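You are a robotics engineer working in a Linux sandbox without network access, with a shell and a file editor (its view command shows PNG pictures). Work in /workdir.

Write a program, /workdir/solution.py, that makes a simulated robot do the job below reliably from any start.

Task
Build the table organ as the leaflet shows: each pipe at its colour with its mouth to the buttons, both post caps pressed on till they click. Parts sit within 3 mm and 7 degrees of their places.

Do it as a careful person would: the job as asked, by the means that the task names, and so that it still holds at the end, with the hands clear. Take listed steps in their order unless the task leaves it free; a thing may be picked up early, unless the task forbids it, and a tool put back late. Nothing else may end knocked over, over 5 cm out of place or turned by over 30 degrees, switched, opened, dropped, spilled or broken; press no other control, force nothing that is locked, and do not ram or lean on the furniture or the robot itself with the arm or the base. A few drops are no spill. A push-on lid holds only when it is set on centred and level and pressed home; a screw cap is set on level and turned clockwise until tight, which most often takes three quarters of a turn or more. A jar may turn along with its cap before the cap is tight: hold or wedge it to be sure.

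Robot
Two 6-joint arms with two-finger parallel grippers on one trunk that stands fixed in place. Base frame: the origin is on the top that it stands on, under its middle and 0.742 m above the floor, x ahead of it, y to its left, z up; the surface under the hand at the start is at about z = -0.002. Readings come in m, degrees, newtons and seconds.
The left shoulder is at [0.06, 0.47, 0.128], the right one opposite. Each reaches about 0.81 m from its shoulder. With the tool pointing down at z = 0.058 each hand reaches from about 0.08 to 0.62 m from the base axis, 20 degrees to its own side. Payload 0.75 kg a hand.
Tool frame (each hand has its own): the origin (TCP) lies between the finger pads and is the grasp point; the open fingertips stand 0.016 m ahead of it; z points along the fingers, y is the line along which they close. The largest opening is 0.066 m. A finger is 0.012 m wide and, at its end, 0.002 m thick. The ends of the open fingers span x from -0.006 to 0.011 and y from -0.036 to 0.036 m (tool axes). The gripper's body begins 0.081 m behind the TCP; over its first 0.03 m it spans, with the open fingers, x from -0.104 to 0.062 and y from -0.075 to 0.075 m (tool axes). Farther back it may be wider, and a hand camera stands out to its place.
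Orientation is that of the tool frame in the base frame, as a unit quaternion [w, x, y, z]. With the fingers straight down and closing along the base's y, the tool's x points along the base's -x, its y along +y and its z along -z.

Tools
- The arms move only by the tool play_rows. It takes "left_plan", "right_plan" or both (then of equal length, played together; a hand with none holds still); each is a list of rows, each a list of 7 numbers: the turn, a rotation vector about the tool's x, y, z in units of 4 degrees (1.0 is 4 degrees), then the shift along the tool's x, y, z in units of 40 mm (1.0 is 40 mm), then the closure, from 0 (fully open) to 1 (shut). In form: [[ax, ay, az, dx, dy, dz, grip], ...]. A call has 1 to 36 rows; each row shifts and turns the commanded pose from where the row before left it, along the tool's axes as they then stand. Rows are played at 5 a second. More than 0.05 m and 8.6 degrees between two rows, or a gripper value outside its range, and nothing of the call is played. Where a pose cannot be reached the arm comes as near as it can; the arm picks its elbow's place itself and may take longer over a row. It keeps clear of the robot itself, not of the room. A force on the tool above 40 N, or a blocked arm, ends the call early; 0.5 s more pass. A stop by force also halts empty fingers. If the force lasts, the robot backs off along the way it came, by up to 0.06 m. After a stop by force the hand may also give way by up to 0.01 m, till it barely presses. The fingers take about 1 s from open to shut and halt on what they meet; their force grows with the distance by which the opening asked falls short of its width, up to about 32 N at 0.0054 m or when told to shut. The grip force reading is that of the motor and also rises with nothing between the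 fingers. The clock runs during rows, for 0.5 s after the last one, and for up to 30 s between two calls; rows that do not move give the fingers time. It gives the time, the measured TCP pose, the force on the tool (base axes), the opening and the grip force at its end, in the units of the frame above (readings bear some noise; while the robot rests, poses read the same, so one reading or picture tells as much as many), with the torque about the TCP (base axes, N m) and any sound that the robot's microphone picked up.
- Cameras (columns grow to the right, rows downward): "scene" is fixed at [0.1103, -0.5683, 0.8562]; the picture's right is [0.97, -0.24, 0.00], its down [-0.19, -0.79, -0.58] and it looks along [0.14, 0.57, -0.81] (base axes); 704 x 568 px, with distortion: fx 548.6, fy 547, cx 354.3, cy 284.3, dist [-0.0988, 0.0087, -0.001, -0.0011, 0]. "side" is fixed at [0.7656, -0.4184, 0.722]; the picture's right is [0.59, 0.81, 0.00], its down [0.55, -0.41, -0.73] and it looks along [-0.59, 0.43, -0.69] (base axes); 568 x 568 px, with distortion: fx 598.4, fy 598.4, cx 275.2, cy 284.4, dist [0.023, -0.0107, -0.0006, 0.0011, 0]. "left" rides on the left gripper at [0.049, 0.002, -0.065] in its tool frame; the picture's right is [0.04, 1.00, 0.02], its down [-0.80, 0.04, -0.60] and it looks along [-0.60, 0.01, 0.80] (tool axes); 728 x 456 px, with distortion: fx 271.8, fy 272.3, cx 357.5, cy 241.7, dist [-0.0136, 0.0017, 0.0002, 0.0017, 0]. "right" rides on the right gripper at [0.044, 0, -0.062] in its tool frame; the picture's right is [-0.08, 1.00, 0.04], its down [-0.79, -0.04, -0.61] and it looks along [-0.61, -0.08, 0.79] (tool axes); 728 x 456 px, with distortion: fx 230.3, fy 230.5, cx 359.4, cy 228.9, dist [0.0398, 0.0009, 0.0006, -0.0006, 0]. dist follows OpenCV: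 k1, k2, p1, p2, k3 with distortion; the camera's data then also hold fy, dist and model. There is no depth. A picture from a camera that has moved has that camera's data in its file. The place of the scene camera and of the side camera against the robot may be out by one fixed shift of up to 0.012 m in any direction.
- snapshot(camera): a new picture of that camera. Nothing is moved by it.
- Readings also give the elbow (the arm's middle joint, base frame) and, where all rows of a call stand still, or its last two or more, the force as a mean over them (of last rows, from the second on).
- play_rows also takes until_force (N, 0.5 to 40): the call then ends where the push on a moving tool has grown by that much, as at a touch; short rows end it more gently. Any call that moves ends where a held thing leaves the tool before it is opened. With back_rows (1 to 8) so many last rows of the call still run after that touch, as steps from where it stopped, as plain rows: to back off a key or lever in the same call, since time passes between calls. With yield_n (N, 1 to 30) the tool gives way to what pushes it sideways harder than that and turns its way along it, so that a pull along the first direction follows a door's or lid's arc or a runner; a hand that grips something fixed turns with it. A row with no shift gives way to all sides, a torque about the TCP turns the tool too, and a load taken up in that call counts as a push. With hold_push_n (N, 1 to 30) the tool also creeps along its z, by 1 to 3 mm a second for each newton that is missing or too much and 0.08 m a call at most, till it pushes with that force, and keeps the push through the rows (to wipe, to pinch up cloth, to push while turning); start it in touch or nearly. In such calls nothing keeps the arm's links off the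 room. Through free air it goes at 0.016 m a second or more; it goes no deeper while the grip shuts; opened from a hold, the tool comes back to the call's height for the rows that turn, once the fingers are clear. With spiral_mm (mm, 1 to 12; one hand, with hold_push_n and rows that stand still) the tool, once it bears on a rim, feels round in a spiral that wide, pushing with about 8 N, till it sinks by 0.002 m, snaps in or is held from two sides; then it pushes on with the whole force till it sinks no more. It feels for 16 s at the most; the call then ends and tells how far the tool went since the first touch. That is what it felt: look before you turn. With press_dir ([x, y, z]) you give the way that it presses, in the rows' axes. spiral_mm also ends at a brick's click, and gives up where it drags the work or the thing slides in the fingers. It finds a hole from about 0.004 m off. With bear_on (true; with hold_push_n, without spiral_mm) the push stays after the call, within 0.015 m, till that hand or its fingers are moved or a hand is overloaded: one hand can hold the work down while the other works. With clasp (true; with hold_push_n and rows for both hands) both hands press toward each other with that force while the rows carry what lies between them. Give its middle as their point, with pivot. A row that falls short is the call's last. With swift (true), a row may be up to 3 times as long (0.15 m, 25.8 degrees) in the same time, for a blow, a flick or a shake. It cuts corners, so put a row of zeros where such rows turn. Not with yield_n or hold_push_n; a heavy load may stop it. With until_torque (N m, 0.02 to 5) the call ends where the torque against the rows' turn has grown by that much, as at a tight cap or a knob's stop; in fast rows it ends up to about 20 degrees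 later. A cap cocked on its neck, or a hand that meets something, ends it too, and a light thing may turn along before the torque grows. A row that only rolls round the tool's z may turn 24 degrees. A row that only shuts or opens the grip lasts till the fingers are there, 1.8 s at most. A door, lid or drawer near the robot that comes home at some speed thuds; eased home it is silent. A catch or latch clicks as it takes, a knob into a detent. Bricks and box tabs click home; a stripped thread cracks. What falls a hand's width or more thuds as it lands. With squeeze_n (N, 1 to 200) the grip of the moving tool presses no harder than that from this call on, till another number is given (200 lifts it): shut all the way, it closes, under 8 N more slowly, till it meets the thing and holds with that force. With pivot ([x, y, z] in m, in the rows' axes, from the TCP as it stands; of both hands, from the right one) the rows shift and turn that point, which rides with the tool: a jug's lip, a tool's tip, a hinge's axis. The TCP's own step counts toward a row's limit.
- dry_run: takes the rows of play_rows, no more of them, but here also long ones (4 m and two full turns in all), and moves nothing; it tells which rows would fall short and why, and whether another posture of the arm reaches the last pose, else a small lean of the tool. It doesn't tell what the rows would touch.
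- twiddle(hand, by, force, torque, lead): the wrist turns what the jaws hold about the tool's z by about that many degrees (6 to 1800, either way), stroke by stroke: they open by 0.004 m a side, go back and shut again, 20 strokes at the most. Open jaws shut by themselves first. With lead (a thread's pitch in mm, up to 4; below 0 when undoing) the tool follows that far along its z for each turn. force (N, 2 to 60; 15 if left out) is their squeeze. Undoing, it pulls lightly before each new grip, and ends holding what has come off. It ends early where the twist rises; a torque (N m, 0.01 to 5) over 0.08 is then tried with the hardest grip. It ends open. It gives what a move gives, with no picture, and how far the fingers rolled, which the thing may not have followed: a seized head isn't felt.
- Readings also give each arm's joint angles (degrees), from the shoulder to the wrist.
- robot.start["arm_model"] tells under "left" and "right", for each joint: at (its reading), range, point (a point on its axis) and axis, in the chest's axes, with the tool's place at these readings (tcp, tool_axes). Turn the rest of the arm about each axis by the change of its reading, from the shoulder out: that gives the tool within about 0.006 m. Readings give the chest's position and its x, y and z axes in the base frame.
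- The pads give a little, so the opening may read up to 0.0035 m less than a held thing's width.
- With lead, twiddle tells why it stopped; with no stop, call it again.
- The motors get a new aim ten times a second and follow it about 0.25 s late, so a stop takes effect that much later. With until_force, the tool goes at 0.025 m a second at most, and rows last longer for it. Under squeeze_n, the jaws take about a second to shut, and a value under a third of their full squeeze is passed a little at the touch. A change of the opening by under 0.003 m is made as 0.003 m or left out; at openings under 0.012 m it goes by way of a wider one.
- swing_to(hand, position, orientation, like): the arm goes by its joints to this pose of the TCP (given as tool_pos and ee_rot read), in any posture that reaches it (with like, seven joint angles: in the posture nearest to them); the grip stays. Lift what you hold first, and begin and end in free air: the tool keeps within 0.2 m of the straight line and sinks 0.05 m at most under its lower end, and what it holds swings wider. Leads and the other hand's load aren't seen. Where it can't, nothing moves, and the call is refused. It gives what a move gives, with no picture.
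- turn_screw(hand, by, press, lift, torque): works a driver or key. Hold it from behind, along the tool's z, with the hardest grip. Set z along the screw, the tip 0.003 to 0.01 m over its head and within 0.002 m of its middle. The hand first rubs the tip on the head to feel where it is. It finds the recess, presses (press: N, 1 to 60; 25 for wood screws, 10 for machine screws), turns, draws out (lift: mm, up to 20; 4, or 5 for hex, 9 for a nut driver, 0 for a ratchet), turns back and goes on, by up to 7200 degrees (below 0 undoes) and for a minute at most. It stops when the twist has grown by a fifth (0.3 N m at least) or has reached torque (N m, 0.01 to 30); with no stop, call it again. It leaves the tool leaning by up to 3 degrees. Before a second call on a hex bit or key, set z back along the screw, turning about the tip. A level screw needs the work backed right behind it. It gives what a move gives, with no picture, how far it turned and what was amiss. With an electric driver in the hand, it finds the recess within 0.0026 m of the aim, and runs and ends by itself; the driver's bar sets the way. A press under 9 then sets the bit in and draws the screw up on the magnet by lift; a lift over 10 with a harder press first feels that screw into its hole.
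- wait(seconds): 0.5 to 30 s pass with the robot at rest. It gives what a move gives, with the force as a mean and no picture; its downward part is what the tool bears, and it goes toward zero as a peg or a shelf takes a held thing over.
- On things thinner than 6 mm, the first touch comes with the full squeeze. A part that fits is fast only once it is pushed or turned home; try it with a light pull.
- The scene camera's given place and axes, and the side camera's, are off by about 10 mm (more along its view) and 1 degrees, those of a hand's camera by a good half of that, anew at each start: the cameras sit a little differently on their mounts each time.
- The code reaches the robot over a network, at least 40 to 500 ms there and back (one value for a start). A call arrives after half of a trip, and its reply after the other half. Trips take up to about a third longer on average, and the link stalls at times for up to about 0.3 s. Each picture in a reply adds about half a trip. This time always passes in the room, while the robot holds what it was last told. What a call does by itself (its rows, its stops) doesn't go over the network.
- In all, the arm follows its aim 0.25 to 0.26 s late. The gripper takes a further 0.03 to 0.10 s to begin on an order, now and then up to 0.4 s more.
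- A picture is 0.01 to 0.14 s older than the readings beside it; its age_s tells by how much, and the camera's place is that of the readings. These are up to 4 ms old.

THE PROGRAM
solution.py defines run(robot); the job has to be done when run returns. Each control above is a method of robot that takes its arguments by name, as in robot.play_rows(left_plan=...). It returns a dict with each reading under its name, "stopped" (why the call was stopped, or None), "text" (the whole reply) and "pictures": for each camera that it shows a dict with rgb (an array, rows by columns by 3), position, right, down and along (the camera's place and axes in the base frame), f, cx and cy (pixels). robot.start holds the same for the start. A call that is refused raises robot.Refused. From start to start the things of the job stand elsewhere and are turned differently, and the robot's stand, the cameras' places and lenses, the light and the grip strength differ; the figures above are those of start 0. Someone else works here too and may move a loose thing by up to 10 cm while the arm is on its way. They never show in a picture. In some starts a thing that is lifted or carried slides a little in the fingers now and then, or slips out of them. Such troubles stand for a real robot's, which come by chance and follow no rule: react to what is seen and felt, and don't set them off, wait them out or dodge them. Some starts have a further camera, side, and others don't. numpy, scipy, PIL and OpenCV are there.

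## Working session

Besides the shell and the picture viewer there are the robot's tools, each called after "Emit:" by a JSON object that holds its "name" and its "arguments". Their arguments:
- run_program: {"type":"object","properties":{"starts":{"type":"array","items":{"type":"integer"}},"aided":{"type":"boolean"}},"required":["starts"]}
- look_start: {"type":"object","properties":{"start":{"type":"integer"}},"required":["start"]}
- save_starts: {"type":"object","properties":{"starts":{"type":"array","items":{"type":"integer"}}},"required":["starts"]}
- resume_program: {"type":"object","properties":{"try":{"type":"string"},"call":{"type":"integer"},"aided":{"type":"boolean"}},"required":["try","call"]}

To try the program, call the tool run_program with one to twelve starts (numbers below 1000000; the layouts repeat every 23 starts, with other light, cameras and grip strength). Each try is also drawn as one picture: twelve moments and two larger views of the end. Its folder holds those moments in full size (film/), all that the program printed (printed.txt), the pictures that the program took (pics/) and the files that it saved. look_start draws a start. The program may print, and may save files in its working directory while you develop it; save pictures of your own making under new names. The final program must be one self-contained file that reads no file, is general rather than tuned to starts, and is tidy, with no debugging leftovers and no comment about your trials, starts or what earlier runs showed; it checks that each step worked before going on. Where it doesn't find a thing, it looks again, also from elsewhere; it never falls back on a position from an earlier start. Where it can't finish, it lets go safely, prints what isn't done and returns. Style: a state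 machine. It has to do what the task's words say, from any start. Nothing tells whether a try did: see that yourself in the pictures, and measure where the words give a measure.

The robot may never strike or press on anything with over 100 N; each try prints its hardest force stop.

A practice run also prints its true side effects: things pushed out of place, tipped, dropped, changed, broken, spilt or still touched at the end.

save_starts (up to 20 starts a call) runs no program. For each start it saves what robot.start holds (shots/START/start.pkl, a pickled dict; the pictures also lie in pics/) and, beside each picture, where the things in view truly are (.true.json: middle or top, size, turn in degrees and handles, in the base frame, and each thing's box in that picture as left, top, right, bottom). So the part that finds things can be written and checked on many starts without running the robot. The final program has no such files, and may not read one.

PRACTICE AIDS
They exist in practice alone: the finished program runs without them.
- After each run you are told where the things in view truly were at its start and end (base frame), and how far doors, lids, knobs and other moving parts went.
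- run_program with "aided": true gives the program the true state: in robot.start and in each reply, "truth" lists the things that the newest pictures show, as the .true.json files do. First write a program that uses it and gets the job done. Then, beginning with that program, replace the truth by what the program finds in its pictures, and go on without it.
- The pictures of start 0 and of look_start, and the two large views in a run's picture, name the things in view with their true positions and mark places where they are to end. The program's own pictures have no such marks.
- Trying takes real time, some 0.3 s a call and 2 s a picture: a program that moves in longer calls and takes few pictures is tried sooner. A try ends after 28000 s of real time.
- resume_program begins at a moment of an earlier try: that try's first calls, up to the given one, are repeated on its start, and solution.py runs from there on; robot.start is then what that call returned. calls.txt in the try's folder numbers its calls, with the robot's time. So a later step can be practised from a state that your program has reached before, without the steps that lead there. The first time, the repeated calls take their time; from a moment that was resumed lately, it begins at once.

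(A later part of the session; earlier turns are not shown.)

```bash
        """The command under which the joints, dragged as they are, come to rest at q."""
        lag = self.sag * self.weight_torques(q) -''','''    def aim(self, q, push=0.0):
        """The command under which the joints, dragged as they are, rest at q and push down so hard."""
        lag = self.sag * self.weight_torques(q, -push) -''')
s=s.replace('''    def set_fingers(''','''    def press(self, force):
        """Presses straight down on what the hand touches, and eases off again."""
        q = self.joints
        self.play([self.aim(q, force * share) for share in (0.2, 0.4, 0.6, 0.8, 1, 1, 1, 1, 0.5, 0.1)])

    def set_fingers(''')
open('/workdir/src/20_arm.py','w').write(s)

s=open('/workdir/src/70_crew.py').read()
s=s.replace("        self.link = Link(robot)\n","        self.link = Link(robot)\n        self.link.call(\"wait\", seconds=1.0)\n")
s=s.replace("return 20 if","return 17 if")
a,b=s.index("    def look("),s.index("    def find_chest(")
s=s[:a]+'''    def look(self, arm, points, choices, avoid=(), without=(), enough=0.9):
        """Takes a picture of these points from the best of the choices: (cost, direction, distance)."""
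        scene, points, now = self.scene, np.reshape(points, (-1, 3)), arm.joints
        hands = [*avoid, *(scene.other(arm).solids() if scene.other(arm).load else [])]
        screens = Obstacles(scene.solids([arm.load, *without]) + hands)
        obstacles = Obstacles(scene.solids([arm.load]) + scene.keep_out() + hands)
        options = [(cost + span(q, now) / 500, q) for cost, direction, distance in choices
                   for q in viewpoints(arm, points.mean(0), direction, distance)]
        best, least = None, np.inf
        for cost, q in sorted(options, key=lambda option: option[0]):
            if cost >= least:
                break
            if arm.gap(q, WIDEST, obstacles) > 12:
                share = arm.share_seen(q, points, screens)
                cost += 6 * max(0.0, 1 - share / enough)
                if share > 0 and cost < least:
                    best, least = q, cost
        if best is None:
            raise Setback(f"the {arm.side} camera cannot be brought to see it")
        self.go(arm, best)
        arm.set_fingers(WIDEST)
        return self.snap(arm)

'''+s[b:]
s=s.replace("        obstacles, holes = scene.obstacles(arm), carry(scene.chest, scene.scale * CHEST_HOLES + Z)\n","        obstacles, screens = scene.obstacles(arm), Obstacles(scene.solids())\n        holes = carry(scene.chest, scene.scale * CHEST_HOLES + Z)\n").replace("arm.share_seen(q, holes, obstacles)","arm.share_seen(q, holes, screens)")
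open('/workdir/src/70_crew.py','w').write(s)
s=open('/workdir/src/55_calibration.py').read()
s=s.replace("        if len(holes) < 6 or self.scene.chest is None and (len(holes) < 13 or np.ptp(holes % 8) < 7):\n","        needed = 13 if self.scene.chest is None else 9 if self.count(view.arm) < 6 else 6\n        if len(holes) < needed or self.scene.chest is None and np.ptp(holes % 8) < 7:\n")
open('/workdir/src/55_calibration.py','w').write(s)
E
cat > src/75_plan.py <<'E'
# ---------------------------------------------------------------- planning grasps and hand-overs

class Grasp:
    """A way for an arm to hold a part: the tool's pose in the part's frame, and the way to it."""

    def __init__(self, arm, part, tool, cost=0.0):
        self.arm, self.tool, self.cost = arm, tool, cost
        points, shut = carry(inverse(tool), part.shape.skin), Obstacles(finger_solids(0))
        self.fits = Obstacles(arm.hand_solids(part.opening)).gaps(points).min() > 5
        self.standoff = next((way for way in (28, 38, 50, 65) if shut.gaps(points + way * Z).min() > 9), 80)

    def way_in(self, frame):
        return [frame @ self.tool @ pose(-share * self.standoff * Z) for share in (1, 0.4, 0)]


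def holds(part):
    """The heights and pitches at which a part may be held, each with a cost."""
    length = part.shape.length
    if part.kind == "rack":
        return [(length / 2, pitch, abs(abs(pitch) - 25) / 30) for pitch in range(-30, 41, 10)]
    if part.kind == "pipe":
        heights = np.linspace(36, length - 16, int(length / 30) + 1)
        return [(height, sense * pitch, cost + abs(height / length - 0.55)) for height in heights for sense in (-1, 1)
                for pitch, cost in ((15, 0.2), (30, 0), (45, 0), (65, 0.1), (115, 0.2), (140, 0.2))]
    height = part.badge[2] - 2 * (part.kind == "cap")
    return [(height, pitch, abs(pitch) / 60) for pitch in range(-135, 136, 15)]


def awkwardness(q):
    """A cost that grows toward the joints' limits and the straight wrist."""
    if q is None:
        return np.inf
    return np.exp(-np.minimum(q - JOINT_LOW, JOINT_HIGH - q) / (np.array([8, 8, 10, 8, 12, 6]) * DEG)).sum() * 2


class Planner:
    """Finds the chain of grasps that brings a part to its seat."""

    def __init__(self, scene, part, seat):
        self.scene, self.part, self.seat = scene, part, seat
        self.obstacles = Obstacles(scene.solids([part]) + scene.keep_out())
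        azimuths = {"rack": (90, 270), "pipe": (0, 90, 180, 270)}.get(part.kind, range(0, 360, 30))
        self.families = [[Grasp(arm, part, hand_down(height * Z, azimuth * DEG, pitch * DEG) @ pose(-PAD), cost)
                          for azimuth in azimuths] for arm in scene.arms for height, pitch, cost in holds(part)]
        self.families = [family for family in self.families if family[0].fits]
        self.grasps = [grasp for family in self.families for grasp in family]
        self.meeting = lru_cache(None)(self.meeting)

    def strain(self, arm, tools, least=-1.5):
        """The cost of taking the tool through these poses; infinite where that cannot be done."""
        postures = [arm.reach(tool, 2 * DEG) for tool in tools]
        cost = max(map(awkwardness, postures))
        if cost == np.inf or np.ptp(postures, axis=0).max() > 60 * DEG:
            return np.inf
        room = min(arm.gap(q, self.part.opening, self.obstacles) for q in postures)
        return cost + 3 / (room - least + 1.5) if room > least else np.inf

    def lift(self):
        """How far the part has to be raised to come free."""
        points = carry(self.part.pose, self.part.shape.skin)
        return next((rise for rise in (35, 60, 80) if self.obstacles.gaps(points + rise * Z).min() > 8), 95)

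    def pick_cost(self, grasp, lift):
        tools = grasp.way_in(self.part.pose)
        return self.strain(grasp.arm, [*tools, pose(lift * Z) @ tools[-1]]) + 3 * abs(tools[0][2, 1])

    def setting(self, grasp):
        """The cost of setting the part in its seat with a grasp, and its best pose there."""
        options = []
        for symmetry in self.part.turns():
            frame = self.seat.frame @ symmetry
            tools = grasp.way_in(frame)
            options.append((self.strain(grasp.arm, [*tools, pose(self.seat.clear * Z) @ tools[-1]], -2.5), frame))
        return min(options, key=lambda option: option[0])

    def meeting(self, giver, taker):
        """The cost of a hand-over, and the part's pose in it."""
        opening, still = self.part.opening, np.eye(4)
        room = np.inf
        for holding, moving in ((giver, taker), (taker, giver)):
            hand = Obstacles(carry(holding.tool, holding.arm.hand_solids(self.part.shape.width)))
            for tool in moving.way_in(still)[::-1]:
                room = min(room, *(moving.arm.hand_gap(tool, each, hand) for each in (opening, self.part.shape.width)))
                if room < 3:
                    return np.inf, None
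        across = unit(taker.tool[:3, 2] - giver.tool[:3, 2]) * giver.arm.sign
        axes = spin_z(np.arctan2(across[1], across[0])) @ spin_y(np.arccos(across[2]))[:, [1, 2, 0]]
        middle = inverse(pose((giver.tool + taker.tool)[:3, 3] / 2, axes))
        frames = [pose((x, 0, z), spin_y(spin * DEG)) @ middle
                  for x, z in ((230, 150), (250, 230), (300, 310)) for spin in range(0, 360, 24)]
        costs = [frame[2, 3] / 300 + sum(awkwardness(grasp.arm.reach(frame @ grasp.tool)) for grasp in (giver, taker))
                 for frame in frames]
        for n in np.argsort(costs)[:np.isfinite(costs).sum()]:
            cost = sum(self.strain(grasp.arm, grasp.way_in(frames[n]), 15) for grasp in (giver, taker))
            if cost < np.inf and self.obstacles.gaps(carry(frames[n], self.part.shape.skin)).min() > 25:
                return cost / 2 + 8 / room, frames[n]
        return np.inf, None

    def chain(self):
        """The grasps in their order, beginning with the present one or with the pick."""
        part, ends = self.part, {}
        for family in self.families:
            for grasp in family:
                alike = part.kind != "pipe" and family[0] in ends
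                ends[grasp] = ends[family[0]] if alike else self.setting(grasp)[0]
        if part.carrier:
            held = Grasp(part.carrier, part, inverse(part.place))
            if self.setting(held)[0] < np.inf:
                return [held]
            starts = {held: 0.0}
        else:
            lift = self.lift()
            starts = {grasp: self.pick_cost(grasp, lift) for grasp in self.grasps}
        firsts, lasts = ([grasp for grasp in sorted(costs, key=costs.get) if costs[grasp] < np.inf]
                         for costs in (starts, ends))
        for chains in ([(grasp,) for grasp in firsts if grasp in lasts], itertools.product(firsts, lasts),
                       itertools.product(firsts[:25], self.grasps, lasts[:10])):
            rated = [(starts[chain[0]] + ends[chain[-1]] + sum(grasp.cost for grasp in chain), chain) for chain in chains
                     if all(a.arm is not b.arm for a, b in zip(chain, chain[1:]))]
            totals = ((cost + sum(self.meeting(*pair)[0] for pair in zip(chain, chain[1:])), chain)
                      for cost, chain in sorted(rated, key=lambda entry: entry[0]))
            possible = list(itertools.islice((entry for entry in totals if entry[0] < np.inf), 25))
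            if possible:
                return min(possible, key=lambda entry: entry[0])[1]
        raise Setback(f"no way was found to bring the {part.name} to its seat")
E
cat > src/80_hands.py <<'E'
# ---------------------------------------------------------------- handling parts

class Hands(Crew):
    """The crew's ways of finding, taking and setting parts."""

    # Where to look on the arm's side: a place in the chest's frame, azimuth, elevation and distance.
    STATIONS = [((-160, 0, -30), 90, 75, 260), ((34, 290, 50), 220, 45, 230), ((34, 290, 50), 140, 45, 230),
                ((-20, 340, -10), 120, 80, 290), ((-150, 310, -40), 90, 85, 270),
                ((-110, 190, -30), 180, 70, 220), ((-90, 440, -50), 200, 75, 240), ((60, 440, -30), 100, 65, 240),
                ((70, 200, 0), 270, 80, 270), ((-30, 70, 0), 170, 65, 230), ((-290, 170, -50), 30, 75, 260)]

    def scan(self, arm, station, swing=0):
        """Takes a picture from a station; the list is empty if it cannot be reached."""
        (x, y, z), azimuth, elevation, distance = station
        rise = (-50, 20, 90) if z > 0 else (0,)
        points = [self.scene.at(x + dx, arm.sign * y + dy, z + dz)
                  for dx in (-25, 25) for dy in (-110, -55, 0, 55, 110) for dz in rise]
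        azimuth = turn_of(self.scene.chest)[2] + arm.sign * (azimuth + swing) * DEG
        choices = [(abs(change) / 15 + back / 50, heading(azimuth, (elevation + change) * DEG), distance + back)
                   for change in (0, -12, 12, -24) for back in (0, 50)]
        try:
            return [self.look(arm, points, choices, without=self.scene.parts)]
        except Setback:
            return []

    def spot(self, part, views, upright):
        """Tries to make out a part in these views."""
        part.place = detect(self.scene, part, views, upright, self.rng)
        if part.place is not None and part.kind == "pipe":
            part.votes[:] = 0
            screens = Obstacles(self.scene.solids([part]))
            for view in nearest_views(views, carry(part.pose, part.shape.skin), screens, 6):
                self.sight(part, view, pose(carry(part.pose, part.badge)), leeway(3, 2))
            part.heed_votes()
        return part.place is not None

    def search(self, part, near, views):
        """Looks from more and more places, the nearest to a point first, until the part is found."""
        stations = sorted(itertools.product(self.arms, self.STATIONS), key=lambda entry: norm(
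            (self.scene.at(*np.multiply(entry[1][0], (1, entry[0].sign, 1))) - near)[:2]))
        for swing, (arm, station) in itertools.product((0, 100), stations):
            views += self.scan(arm, station, swing)
            if len(views) > 2 and any(self.spot(part, views[-12:], upright) for upright in (part.kind != "cap", False)):
                return
        raise Setback(f"the {part.name} was not found")

    def sight(self, part, view, pivot, spreads):
        screens = Obstacles(self.scene.solids([part]))
        fit = sight(part.shape, part.pose, pivot, spreads, view, screens, self.rng)
        if part.kind == "pipe" and fit.support > 0.45:
            note_mouth(self.scene, part, fit.pose, view, screens)
        return fit

    def confirm(self, part, view):
        """Takes a loose part's pose anew from a close view; tells whether it is still there."""
        screens, badge = Obstacles(self.scene.solids([part])), carry(part.pose, part.badge)
        guesses = [part.pose] * 4 + (resting_poses(self.scene, part, badge, False) if part.kind == "cap" else [])
        frame, support = best_fit(part, guesses, [view], screens, self.rng)
        if support < 0.55 and not convincing(part, frame, support, [view], screens):
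            return False
        part.pose = frame if len(part.turns()) < 3 else aligned(part.pose, frame)
        return True

    def holds(self, arm, part):
        return arm.grip == 1 and -5 < arm.opening - part.shape.width < 4

    def view_in_hand(self, part):
        """Measures how a part lies in the fingers, since it may have slid."""
        arm = part.carrier
        if not self.holds(arm, part):
            raise Setback(f"the {part.name} has left the fingers")
        view = self.snap(arm)
        fit = self.sight(part, view, arm.tool @ pose(PAD), leeway((3, 0.8, 3), (2.5, 5, 2.5)))
        if fit.support < 0.5:
            wider = self.sight(part, view, arm.tool @ pose(PAD), leeway((7, 1, 7), (3, 14, 3)))
            fit = wider if wider.support > fit.support + 0.1 else fit
        if fit.support > 0.4:
            part.pose = fit.pose
        return view

    def approach(self, grasp, part):
        """Brings the open fingers up to a part and takes a picture there."""
        arm = grasp.arm
        self.go(arm, arm.posture(grasp.way_in(part.pose)[0]))
        arm.set_fingers(part.opening)
        return self.snap(arm)

    def take(self, grasp, part):
        """Goes the last of the way, in two stretches of which the second makes up for the first, and grips."""
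        arm = grasp.arm
        for tool in grasp.way_in(part.pose)[1:]:
            arm.line(tool, 8)
        arm.set_fingers(0)
        if not self.holds(arm, part):
            raise Setback(f"the fingers missed the {part.name}")
        part.pass_to(arm)
        part.place = pose(-carry(part.place, carry(grasp.tool, PAD)) * Y) @ part.place

    def withdraw(self, arm, part):
        """Opens the fingers and draws them back from a part."""
        standoff = Grasp(arm, part, inverse(part.pose) @ arm.tool).standoff
        arm.set_fingers(part.opening)
        arm.line(arm.tool @ pose(-standoff * Z))

    def watch(self, seat, part, tools):
        """Brings the free hand's camera to where it sees the part enter, across the carrier's own view."""
        carrier = part.carrier
        avoid = [solid for tool in tools for solid in carrier.solids(carrier.posture(tool), part.opening)]
        around = skin(column(part.shape.width / 2, (2, 14)), 20)
        offsets = self.scene.scale * POST_Y * np.array([Y, -Y]) if part.kind == "rack" else [0]
        points = carry(seat.frame, np.vstack([around + seat.lead + seat.entry * Z + offset for offset in offsets]))
        own = unit(((tools[-1] @ carrier.mount)[:3, 3] - points.mean(0)) * (1, 1, 0))
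        front = -seat.frame[:3, 0] * (part.kind == "pipe")
        choices = [(2.5 * (heading(azimuth) @ own) ** 2 - heading(azimuth) @ front + elevation / 40 + distance / 50,
                    heading(azimuth, elevation * DEG), distance)
                   for azimuth in np.arange(0, 360, 20) * DEG for elevation in (15, 28, 42, 56)
                   for distance in (120, 150, 190, 240)]
        self.look(self.scene.other(carrier), points, choices, avoid, [part])

    def measure(self, part, seat, views):
        """The part's pose against what it is to be set on, both taken from the same pictures."""
        landmark = self.scene.parts[0] if part.kind == "pipe" else self.chest
        pivot = pose(carry(part.pose, seat.lead))
        firmness, pull = np.diag(leeway(6, 6) ** -2), np.zeros(6)
        for view in views:
            own = self.sight(part, view, pivot, leeway(3, 3 if len(part.turns()) > 2 else 1.5))
            ground = self.sight(landmark, view, pivot, leeway(2.5, 0.5))
            if own.support > 0.35 and ground.support > 0.35:
                depth = np.r_[0.006 * (view.eye - pivot[:3, 3]), 0, 0, 0]
                weight = np.linalg.inv(own.covariance + ground.covariance + np.outer(depth, depth)
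                                       + np.diag(leeway(0.06, 0.1) ** 2))
                firmness += weight
                pull += weight @ (own.change * own.spreads - ground.change * ground.spreads)
        if not pull.any():
            raise Setback(f"the {part.name} could not be made out at its seat")
        return pivot @ twist(np.linalg.solve(firmness, pull)) @ inverse(pivot) @ part.pose

    def inspect(self, part, seat):
        return self.measure(part, seat, [self.view_in_hand(part), self.snap(self.scene.other(part.carrier))])

    def line_up(self, part, seat, goal, seen):
        """Brings a part down to just over its entry along a slant on which no joint has to turn back."""
        arm = part.carrier
        outward = unit((carry(arm.tool, -HAND * Z) - arm.shoulder) * (1, 1, 0))
        slant = 0.7 * outward + np.cross(Z, outward) * (-1 if arm.drag[0] > 0 else 1)
        goal = aligned(seen, goal) if len(part.turns()) > 2 else goal
        arm.line(pose((seat.entry + 14) * Z + 3 * slant) @ goal @ inverse(seen) @ arm.tool, 6)
        for height, aside in ((7, 1), (2.5, 0)):
            seen = self.inspect(part, seat)
            arm.shift(carry(goal, seat.lead) + (seat.entry + height) * Z + aside * slant - carry(seen, seat.lead))
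        seen = self.inspect(part, seat)
        return carry(seen, seat.lead) - carry(goal, seat.lead)

    def sink(self, arm, depth, pace=2.0):
        """Lowers the hand and tells by how much it fell short."""
        level = arm.tool[2, 3] - depth
        arm.shift(-depth * Z, pace)
        return arm.tool[2, 3] - level
E
cat > src/90_job.py <<'E'
# ---------------------------------------------------------------- the job, as a state machine

class Builder(Hands):
    """Each state does one step, checks it, and returns the state that follows."""

    def __init__(self, robot):
        super().__init__(robot)
        self.seats, self.seat, self.part, self.chest = [], None, None, None
        self.last_seen, self.failures = np.zeros(3), 0

    def work(self):
        state = self.calibrate
        while state:
            try:
                state = self.step(state)
            except Setback as setback:
                print("Setback:", setback)
                self.failures += 1
                state = self.recover if self.failures < 5 else None

    def step(self, state):
        return state()

    def calibrate(self):
        scene = self.scene
        for arm in self.arms:
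            self.park(scene.other(arm))
            if not self.find_chest(arm):
                raise Setback("the wind chest was not found")
            self.study_chest(arm, 5, (220, 270))
            self.study_chest(arm, 6, (140, 190))
        self.chest = Part("chest", "chest", chest_shape(scene.scale), 0)
        self.chest.place = scene.chest
        scene.parts, self.seats = kit_parts(scene.scale), kit_seats(scene, self.calibration.order)
        return self.survey

    def survey(self):
        views = []
        for arm in self.arms[::-1]:
            self.park(self.scene.other(arm))
            for station in self.STATIONS[:5]:
                views += self.scan(arm, station)
        for upright in (True, False):
            for part in self.scene.parts:
                if part.place is None and not (upright and part.kind == "cap"):
                    self.spot(part, views, upright)
        self.scene.surveyed = True
        return self.choose

    def choose(self):
        self.seat = seat = next((seat for seat in self.seats if not seat.part), None)
        if not seat:
            return self.finish
        loose = [part for part in self.scene.parts if not part.seat and part.kind == seat.kind
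                 and (seat.kind != "pipe" or part.name == seat.name)]
        side = np.sign(carry(inverse(self.scene.chest), seat.frame[:3, 3])[1])
        self.part = min(loose, key=lambda part: -1 if part.carrier else 400 if part.place is None
                        else norm(part.middle - self.scene.at(-80, side * 300, 0)))
        return self.carry_on if self.part.carrier else self.find if self.part.place is None else self.pick

    def find(self):
        self.search(self.part, self.last_seen, [])
        return self.choose

    def lose(self, part):
        self.last_seen = part.middle
        part.pass_to(None)
        part.place = None

    def pick(self):
        part = self.part
        if len(part.turns()) > 2:
            part.pose = levelled(part.pose, self.scene.chest)
        planner, before = Planner(self.scene, part, self.seat), part.pose
        grasp = planner.chain()[0]
        if not self.confirm(part, self.approach(grasp, part)):
            self.lose(part)
            return self.find
        change = twist_of(inverse(before @ grasp.tool) @ part.pose @ grasp.tool)
        if norm(change[:3]) > 12 or norm(change[3:]) > 15 * DEG:
            return self.pick
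        self.take(grasp, part)
        grasp.arm.line(pose(planner.lift() * Z) @ grasp.arm.tool)
        return self.carry_on

    def carry_on(self):
        part = self.part
        self.view_in_hand(part)
        part.heed_votes()
        planner = Planner(self.scene, part, self.seat)
        chain = planner.chain()
        if len(chain) == 1:
            return self.insert
        giver, taker = chain[:2]
        self.go(giver.arm, giver.arm.posture(planner.meeting(giver, taker)[1] @ giver.tool))
        self.view_in_hand(part)
        fit = self.sight(part, self.approach(taker, part), part.pose @ taker.tool, leeway(3, 1.5))
        if fit.support > 0.4:
            part.pose = fit.pose
        self.take(taker, part)
        self.withdraw(giver.arm, part)
        return self.carry_on

    def insert(self):
        part, seat, arm = self.part, self.seat, self.part.carrier
        grasp = Grasp(arm, part, inverse(part.place))
        goal = Planner(self.scene, part, seat).setting(grasp)[1]
        tools = grasp.way_in(goal)
        self.go(arm, arm.posture(pose(seat.clear * Z) @ tools[-1]))
        self.watch(seat, part, [tools[0], tools[-1], pose(seat.entry * Z) @ tools[-1]])
        clicks = self.link.clicks
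        for attempt in range(4):
            seen = self.inspect(part, seat)
            if part.heed_votes():
                return self.carry_on
            miss = self.line_up(part, seat, goal, seen)
            level = arm.tool[2, 3] - miss[2]
            if self.sink(arm, miss[2] - seat.entry + 6) < 3.5 or part.kind == "cap":
                break
            arm.line(pose(24 * Z) @ arm.tool, 6)
        else:
            raise Setback(f"the {part.name} did not enter")
        self.sink(arm, arm.tool[2, 3] - level + 4, 4)
        if part.kind == "cap":
            for force in (12, 20, 28):
                if self.link.clicks == clicks:
                    arm.press(force)
        self.inspect(part, seat)
        part.pass_to(None)
        self.withdraw(arm, part)
        part.pose = goal
        self.measure(part, seat, [self.snap(each) for each in self.arms])
        part.seat, seat.part, self.failures = seat, part, 0
        return self.choose

    def recover(self):
        for arm in self.arms:
            if arm.load and not self.holds(arm, arm.load):
                self.lose(arm.load)
            if not arm.load and arm.grip == 1:
                arm.set_fingers(40)
                arm.line(arm.tool @ pose(-30 * Z))
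        return self.choose

    def finish(self):
        for arm in self.arms:
            self.park(arm)


def run(robot):
    Builder(robot).work()
E
python3 - <<'E'
s=open('/workdir/src/10_geometry.py').read()
s=s.replace('''def between(first''','''def aligned(frame, target):
    """A frame at the target's place, turned by the least that gives it the target's z axis."""
    axis = np.cross(frame[:3, 2], target[:3, 2])
    swing = turn(unit(axis) * np.arctan2(norm(axis), frame[:3, 2] @ target[:3, 2]))
    return pose(target[:3, 3], (swing @ frame)[:3, :3])


def levelled(frame, upright):
    """A round thing's frame, spun about its z axis to lie square to the floor or to an upright frame."""
    axis = frame[:3, 2]
    if axis[2] > 0.9:
        return aligned(upright, frame)
    return pose(frame[:3, 3], spin_z(np.arctan2(axis[1], axis[0])) @ spin_y(np.arccos(max(axis[2], -1))))


def between(first''')
open('/workdir/src/10_geometry.py','w').write(s)
s=open('/workdir/src/20_arm.py').read()
s=s.replace('''    def hand_solids(''','''    def posture(self, tool):
        q = self.reach(tool, -4 * DEG)
        if q is None:
            raise Setback(f"the {self.side} arm cannot reach there")
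        return q

    def hand_solids(''')
open('/workdir/src/20_arm.py','w').write(s)
E
cat > dev/trace.py <<'E'
def wrap(cls,name,after=None,before=None):
    f=getattr(cls,name)
    def g(*a,**k):
        b=before(*a,**k) if before else None
        try: r=f(*a,**k)
        except Setback as e:
            if not hasattr(e,'seen'): e.seen=1; log('SETBACK',name,e)
            raise
        if after: after(r,b,*a,**k)
        return r
    g.__name__=name; setattr(cls,name,g)
def tw(f): t=twist_of(f); return np.r_[t[:3],t[3:]/DEG]
def gd(g):
    z=g.tool[:3,2]; return '%s(h%.0f p%.0f a%.0f)'%(g.arm.side[0],carry(g.tool,PAD)[2],np.arccos(np.clip(-z[2],-1,1))/DEG*(1 if g.tool[2,0]<=0 else -1),np.arctan2(-g.tool[0,1],g.tool[1,1])/DEG)
FITS=open('fits.pkl','wb'); STATES=open('states.pkl','wb')
def keep(tag,part,view,frame,support,scene): pickle.dump((tag,part.name,view.p,frame,support,np.float32(scene.solids([part]))),FITS); FITS.flush()
def snapstate(b):
    sc=b.scene; ix=lambda L,o:None if o is None else L.index(o)
    return dict(n=Rec.n,pics=Rec.pics,chest=sc.chest,scale=sc.scale,surveyed=sc.surveyed,order=b.calibration.order,
      arms=[{k:(v if k!='palette' else {n:[np.median(s,0)] for n,s in v.items()}) if k!='lags' else v[-40:] for k,v in a.__dict__.items() if k not in('link','load','camera_skin')} for a in b.arms],
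      parts=[(p.place,ix(b.arms,p.carrier),ix(b.seats,p.seat),p.votes) for p in sc.parts],clicked=[s.clicked for s in b.seats])
def restore(b,d):
    sc=b.scene; sc.chest,sc.scale,sc.surveyed,b.calibration.order=d['chest'],d['scale'],d['surveyed'],d['order']; b.calibration.count=lambda arm:12
    for a,e in zip(b.arms,d['arms']): a.__dict__.update(e)
    b.chest=Part('chest','chest',chest_shape(sc.scale),0); b.chest.place=sc.chest; sc.parts,b.seats=kit_parts(sc.scale),kit_seats(sc,d['order'])
    for s,c in zip(b.seats,d['clicked']): s.clicked=c
    for p,(pl,c,s,v) in zip(sc.parts,d['parts']):
        p.place,p.votes=pl,v
        if c is not None: p.carrier=b.arms[c]; p.carrier.load=p
        if s is not None: p.seat=b.seats[s]; p.seat.part=p
def enter(name):
    def f(b):
        if b.seats: pickle.dump(dict(snapstate(b),state=name),STATES); STATES.flush()
        if name!='choose': log('STATE',name,b.seat and b.seat.name,'cpu %.0f'%time.process_time())
    return f
for n in ('calibrate','survey','choose','find','pick','carry_on','insert','recover','finish','press_cap','check','review','set_down','give_up'):
    if hasattr(Builder,n): wrap(Builder,n,before=enter(n))
def loc(s,f): return carry(inverse(s.scene.chest),f[:3,3])/s.scene.scale
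wrap(Crew,'snap',lambda r,b,*a:setattr(r,'p',Rec.pics))
wrap(Crew,'study_chest',lambda r,b,s,arm,*a:log('cal',arm.side,s.calibration.count(arm),np.vstack(s.calibration.misses()).std(),s.scene.chest[:3,3],s.scene.scale*100,arm.offsets/DEG,arm.mount_error[:3]))
wrap(Planner,'chain',lambda r,b,s:log('chain',*map(gd,r)))
wrap(Hands,'spot',lambda r,b,s,p,v,u:log('spot',p.name,u,*((loc(s,p.pose).round(),p.pose[:3,2],p.votes if p.kind=='pipe' else '') if r else ('NO',))))
def _sight(r,b,s,p,v,*a): keep('sight',p,v,r.pose,r.support,s.scene); log('  sight',p.name,v.arm.side[0],v.p,r.support,r.count,r.change*r.spreads/leeway(1,1))
wrap(Hands,'sight',_sight)
def _conf(r,b,s,p,v): keep('confirm',p,v,p.pose,r,s.scene); log('confirm',r,p.middle-b[0],turn_of(p.pose@inverse(b[1]))/DEG,loc(s,p.pose))
wrap(Hands,'confirm',_conf,lambda s,p,v:(p.middle,p.pose))
def _meas(r,b,s,p,seat,v):
    e=inverse(seat.frame)@r; log('measure',carry(e,seat.lead)-seat.lead,'over entry %.1f'%(e[2,3]-seat.entry),'lean',e[:2,2]/DEG,'yaw %.2f'%((np.arctan2(e[1,0],e[0,0])/DEG+90)%180-90),'vs model',carry(r,seat.lead)-carry(p.pose,seat.lead))
wrap(Hands,'measure',_meas)
wrap(Hands,'sink',lambda r,b,s,arm,d,*a:log('sink',d,'short',r,'moved',(arm.tool-b)[:3,3],s.link.state[arm.side+'_force']),lambda s,arm,*a:arm.tool)
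wrap(Arm,'line',lambda r,b,s,goal,*a,**k:log('  line',s.side[0],'%.0f'%norm((goal-b)[:3,3]),'err(tool)',tw(inverse(goal)@s.tool)),lambda s,*a,**k:s.tool)
wrap(Arm,'shift',lambda r,b,s,way,*a:log('  shift',way,'err',(s.tool-b)[:3,3]-way),lambda s,*a:s.tool)
wrap(Arm,'press',lambda r,b,s,f:log('press',f,'moved',(s.tool-b)[:3,3],s.link.clicks),lambda s,*a:s.tool)
wrap(Arm,'travel',lambda r,b,s,c:log('  travel',s.side[0],len(c),(c[-1]/DEG).round(),'err',(s.tool-s.forward(c[-1]))[:3,3]))
wrap(Arm,'set_fingers',lambda r,b,s,o:o==0 and log('grip',s.side[0],s.opening))
def main(robot):
    b=Builder(robot)
    if 'RESUME' in globals():
        import base64,zlib
        restore(b,pickle.loads(zlib.decompress(base64.b64decode(RESUME)))); b.calibrate=b.choose
    b.work()
E
python3 build.py rec trace; cat > tmp/t20.py <<'E'
from tools import *
os.chdir('tmp'); ns=dict(lib.__dict__); exec(open('../dev/trace.py').read().split('def tw')[1].split('FITS')[0].join(['def tw','']),ns); gd=ns['gd']
for n in map(int,sys.argv[1:]):
    r=Run(f'011_start{n}'); sc=r.c.scene; sc.parts=truthparts(r); sc.surveyed=True; seats=kit_seats(sc,list(PIPES)); print(n,sc.chest[:3,3]); rng=np.random.default_rng(n)
    for s in (1,-1):
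        p=kit_parts(sc.scale)[9]; p.place=pose(sc.at(-190,s*320,-35.4),spin_z(rng.uniform(0,7))@spin_y(np.pi/2)); sc.parts.append(p)
    for seat in seats:
        L=[p for p in sc.parts if not p.seat and p.kind==seat.kind and (p.kind!='pipe' or p.name==seat.name)]
        if not L: continue
        side=np.sign(carry(inverse(sc.chest),seat.frame[:3,3])[1]); p=min(L,key=lambda p:norm(p.middle-sc.at(-80,side*300,0))); t=time.time(); P=Planner(sc,p,seat)
        try: c=P.chain(); print('  ',seat.name,p.middle.round(),*map(gd,c),'%.1f %.1f'%(P.pick_cost(c[0],P.lift()),P.setting(c[-1])[0]),[(round(float(P.meeting(*q)[0]),1)) for q in zip(c,c[1:])],'t%.1f'%(time.time()-t))
        except Setback as e: print('  ',e,time.time()-t)
        p.place=seat.frame; p.seat=seat
E
./py tmp/t20.py 9 2
```

```text
1979 linesTraceback (most recent call last):
  File "/workdir/tmp/t20.py", line 4, in <module>
    r=Run(f'011_start{n}'); sc=r.c.scene; sc.parts=truthparts(r); sc.surveyed=True; seats=kit_seats(sc,list(PIPES)); print(n,sc.chest[:3,3]); rng=np.random.default_rng(n)
  File "/workdir/dev/tools.py", line 14, in __init__
    s.run=run; r=Replay(run); s.c=Crew(r); s.L=r.L; s.truth=r.start.get('truth'); s.shots=[]; st=r.start
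                                  ~~~~^^^
  File "/workdir/lib.py", line 1351, in __init__
    self.link.call("wait", seconds=1.0)
    ~~~~~~~~~~~~~~^^^^^^^^^^^^^^^^^^^^^
  File "/workdir/lib.py", line 460, in call
    self.state = getattr(self.robot, control)(**arguments)
                 ~~~~~~~~~~~~~~~~~~~~~~~~~~~~^^^^^^^^^^^^^
  File "/workdir/dev/mock.py", line 17, in call
    if s.i>=len(s.L) or s.L[s.i][0]!=name: raise End(s.i,name)
                                           ^^^^^^^^^^^^^^^^^^^
mock.End: (1, 'wait')
```

```bash
cd /workdir && ls -la . src dev tmp | head -120 && wc -l src/*.py dev/*.py && cat build.py
```

```text
.:
total 240
drwxr-xr-x 10 agent agent  4096 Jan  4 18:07 .
drwxr-xr-x 22 root  root   4096 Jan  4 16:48 ..
-rw-r--r--  1 agent agent   467 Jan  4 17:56 build.py
drwxr-xr-x  2 agent agent  4096 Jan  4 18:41 dev
drwxr-xr-x  2 agent agent  4096 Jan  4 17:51 exp
-rw-r--r--  1 agent agent 90373 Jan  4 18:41 lib.py
-rw-r--r--  1 agent agent   829 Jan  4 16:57 mont.py
drwxr-xr-x  2 agent agent  4096 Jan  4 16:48 pics
-rwxr-xr-x  1 agent agent    98 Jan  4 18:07 py
drwxr-xr-x 24 agent agent  4096 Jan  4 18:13 runs
drwxr-xr-x 22 agent agent  4096 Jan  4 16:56 shots
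-rw-r--r--  1 agent agent 96746 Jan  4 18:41 solution.py
drwxr-xr-x  2 agent agent  4096 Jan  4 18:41 src
drwxr-xr-x  3 agent agent  4096 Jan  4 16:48 start0
drwxr-xr-x  2 agent agent  4096 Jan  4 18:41 tmp

dev:
total 40
drwxr-xr-x  2 agent agent 4096 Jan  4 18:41 .
drwxr-xr-x 10 agent agent 4096 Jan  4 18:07 ..
-rw-r--r--  1 agent agent 1601 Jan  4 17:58 d1.py
-rw-r--r--  1 agent agent  692 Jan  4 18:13 d2.py
-rw-r--r--  1 agent agent 1863 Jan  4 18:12 lin.py
-rw-r--r--  1 agent agent  801 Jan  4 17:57 mock.py
-rw-r--r--  1 agent agent 1809 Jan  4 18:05 rec.py
-rw-r--r--  1 agent agent 3340 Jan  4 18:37 tools.py
-rw-r--r--  1 agent agent 4560 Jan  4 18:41 trace.py

src:
total 124
drwxr-xr-x  2 agent agent  4096 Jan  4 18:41 .
drwxr-xr-x 10 agent agent  4096 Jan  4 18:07 ..
-rw-r--r--  1 agent agent  4852 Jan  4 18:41 10_geometry.py
-rw-r--r--  1 agent agent 15213 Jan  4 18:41 20_arm.py
-rw-r--r--  1 agent agent 12808 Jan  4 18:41 30_kit.py
-rw-r--r--  1 agent agent  2870 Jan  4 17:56 40_paths.py
-rw-r--r--  1 agent agent  9059 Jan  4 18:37 50_view.py
-rw-r--r--  1 agent agent  6256 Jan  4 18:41 55_calibration.py
-rw-r--r--  1 agent agent  4295 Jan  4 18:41 60_fit.py
-rw-r--r--  1 agent agent  8038 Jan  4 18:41 65_find.py
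-rw-r--r--  1 agent agent  5028 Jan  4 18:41 70_crew.py
-rw-r--r--  1 agent agent  7100 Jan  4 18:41 75_plan.py
-rw-r--r--  1 agent agent  8927 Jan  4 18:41 80_hands.py
-rw-r--r--  1 agent agent  5905 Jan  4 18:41 90_job.py

tmp:
total 268380
drwxr-xr-x  2 agent agent     4096 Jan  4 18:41 .
drwxr-xr-x 10 agent agent     4096 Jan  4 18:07 ..
-rw-r--r--  1 agent agent 41174533 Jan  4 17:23 006_start0.pkl
-rw-r--r--  1 agent agent 41184689 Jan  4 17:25 006_start0c.pkl
-rw-r--r--  1 agent agent 50213074 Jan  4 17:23 006_start1.pkl
-rw-r--r--  1 agent agent 49221170 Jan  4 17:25 006_start1c.pkl
-rw-r--r--  1 agent agent 39166106 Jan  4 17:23 006_start2.pkl
-rw-r--r--  1 agent agent 31140564 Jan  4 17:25 006_start2c.pkl
-rw-r--r--  1 agent agent 13708928 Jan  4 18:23 chest.npy
-rw-r--r--  1 agent agent    46759 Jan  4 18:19 lin_011_15l.pkl
-rw-r--r--  1 agent agent    50787 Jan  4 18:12 lin_011_15r.pkl
-rw-r--r--  1 agent agent    44645 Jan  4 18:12 lin_011_19l.pkl
-rw-r--r--  1 agent agent    44401 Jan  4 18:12 lin_011_19r.pkl
-rw-r--r--  1 agent agent    48947 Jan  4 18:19 lin_011_2l.pkl
-rw-r--r--  1 agent agent    45589 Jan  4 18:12 lin_011_2r.pkl
-rw-r--r--  1 agent agent    45815 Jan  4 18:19 lin_011_3l.pkl
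-rw-r--r--  1 agent agent    46875 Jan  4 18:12 lin_011_3r.pkl
-rw-r--r--  1 agent agent    43067 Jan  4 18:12 lin_011_6l.pkl
-rw-r--r--  1 agent agent    50519 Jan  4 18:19 lin_011_6r.pkl
-rw-r--r--  1 agent agent    47661 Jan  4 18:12 lin_011_8l.pkl
-rw-r--r--  1 agent agent    42671 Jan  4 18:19 lin_011_8r.pkl
-rw-r--r--  1 agent agent    45455 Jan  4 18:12 lin_011_9l.pkl
-rw-r--r--  1 agent agent    45821 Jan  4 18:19 lin_011_9r.pkl
-rw-r--r--  1 agent agent   199902 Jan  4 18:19 lin_012_9l.pkl
-rw-r--r--  1 agent agent  4213718 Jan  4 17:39 log.pkl
-rw-r--r--  1 agent agent   840331 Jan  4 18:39 m.png
-rw-r--r--  1 agent agent  1311282 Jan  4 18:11 m1.png
-rw-r--r--  1 agent agent  1505710 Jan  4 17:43 m2.png
-rw-r--r--  1 agent agent      666 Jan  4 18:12 o1
-rw-r--r--  1 agent agent      651 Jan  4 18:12 o2
-rw-r--r--  1 agent agent      824 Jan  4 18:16 t.py
-rw-r--r--  1 agent agent      711 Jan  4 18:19 t1.py
-rw-r--r--  1 agent agent      808 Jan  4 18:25 t10.py
-rw-r--r--  1 agent agent     1767 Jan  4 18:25 t11.py
-rw-r--r--  1 agent agent      774 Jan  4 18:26 t12.py
-rw-r--r--  1 agent agent     1140 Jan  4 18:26 t13.py
-rw-r--r--  1 agent agent      921 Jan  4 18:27 t14.py
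-rw-r--r--  1 agent agent     1584 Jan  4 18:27 t15.py
-rw-r--r--  1 agent agent      882 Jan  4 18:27 t16.py
-rw-r--r--  1 agent agent     2093 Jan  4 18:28 t17.py
-rw-r--r--  1 agent agent     1314 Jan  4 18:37 t18.py
-rw-r--r--  1 agent agent     2175 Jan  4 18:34 t19.py
-rw-r--r--  1 agent agent      787 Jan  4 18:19 t2.py
-rw-r--r--  1 agent agent     1167 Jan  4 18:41 t20.py
-rw-r--r--  1 agent agent     1647 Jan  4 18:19 t3.py
-rw-r--r--  1 agent agent      904 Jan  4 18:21 t4.py
-rw-r--r--  1 agent agent      948 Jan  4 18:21 t5.py
-rw-r--r--  1 agent agent      152 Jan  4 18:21 t6.py
-rw-r--r--  1 agent agent     1242 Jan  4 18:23 t7.py
-rw-r--r--  1 agent agent      660 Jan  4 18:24 t8.py
-rw-r--r--  1 agent agent      628 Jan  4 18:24 t9.py
-rw-r--r--  1 agent agent   126250 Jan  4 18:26 truecam.pkl
   150 src/10_geometry.py
   315 src/20_arm.py
   280 src/30_kit.py
    69 src/40_paths.py
   169 src/50_view.py
   115 src/55_calibration.py
    80 src/60_fit.py
   149 src/65_find.py
    96 src/70_crew.py
   125 src/75_plan.py
   158 src/80_hands.py
   151 src/90_job.py
    23 dev/d1.py
     9 dev/d2.py
    24 dev/lin.py
    21 dev/mock.py
    33 dev/rec.py
    51 dev/tools.py
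    61 dev/trace.py
  2079 total
#!/usr/bin/env python3
# usage: build.py [dev files...]  -> solution.py
import sys,glob
src=''.join(open(f).read().rstrip('\n')+'\n\n\n' for f in sorted(glob.glob('/workdir/src/*.py')))
open('/workdir/lib.py','w').write(src.rstrip('\n')+'\n')
for a in sys.argv[1:]:
    src+=(a if '=' in a else open(f'/workdir/dev/{a}.py').read())+'\n\n'
open('/workdir/solution.py','w').write(src.rstrip('\n')+'\n')
compile(src,'solution.py','exec'); print(src.count('\n'),'lines')
```

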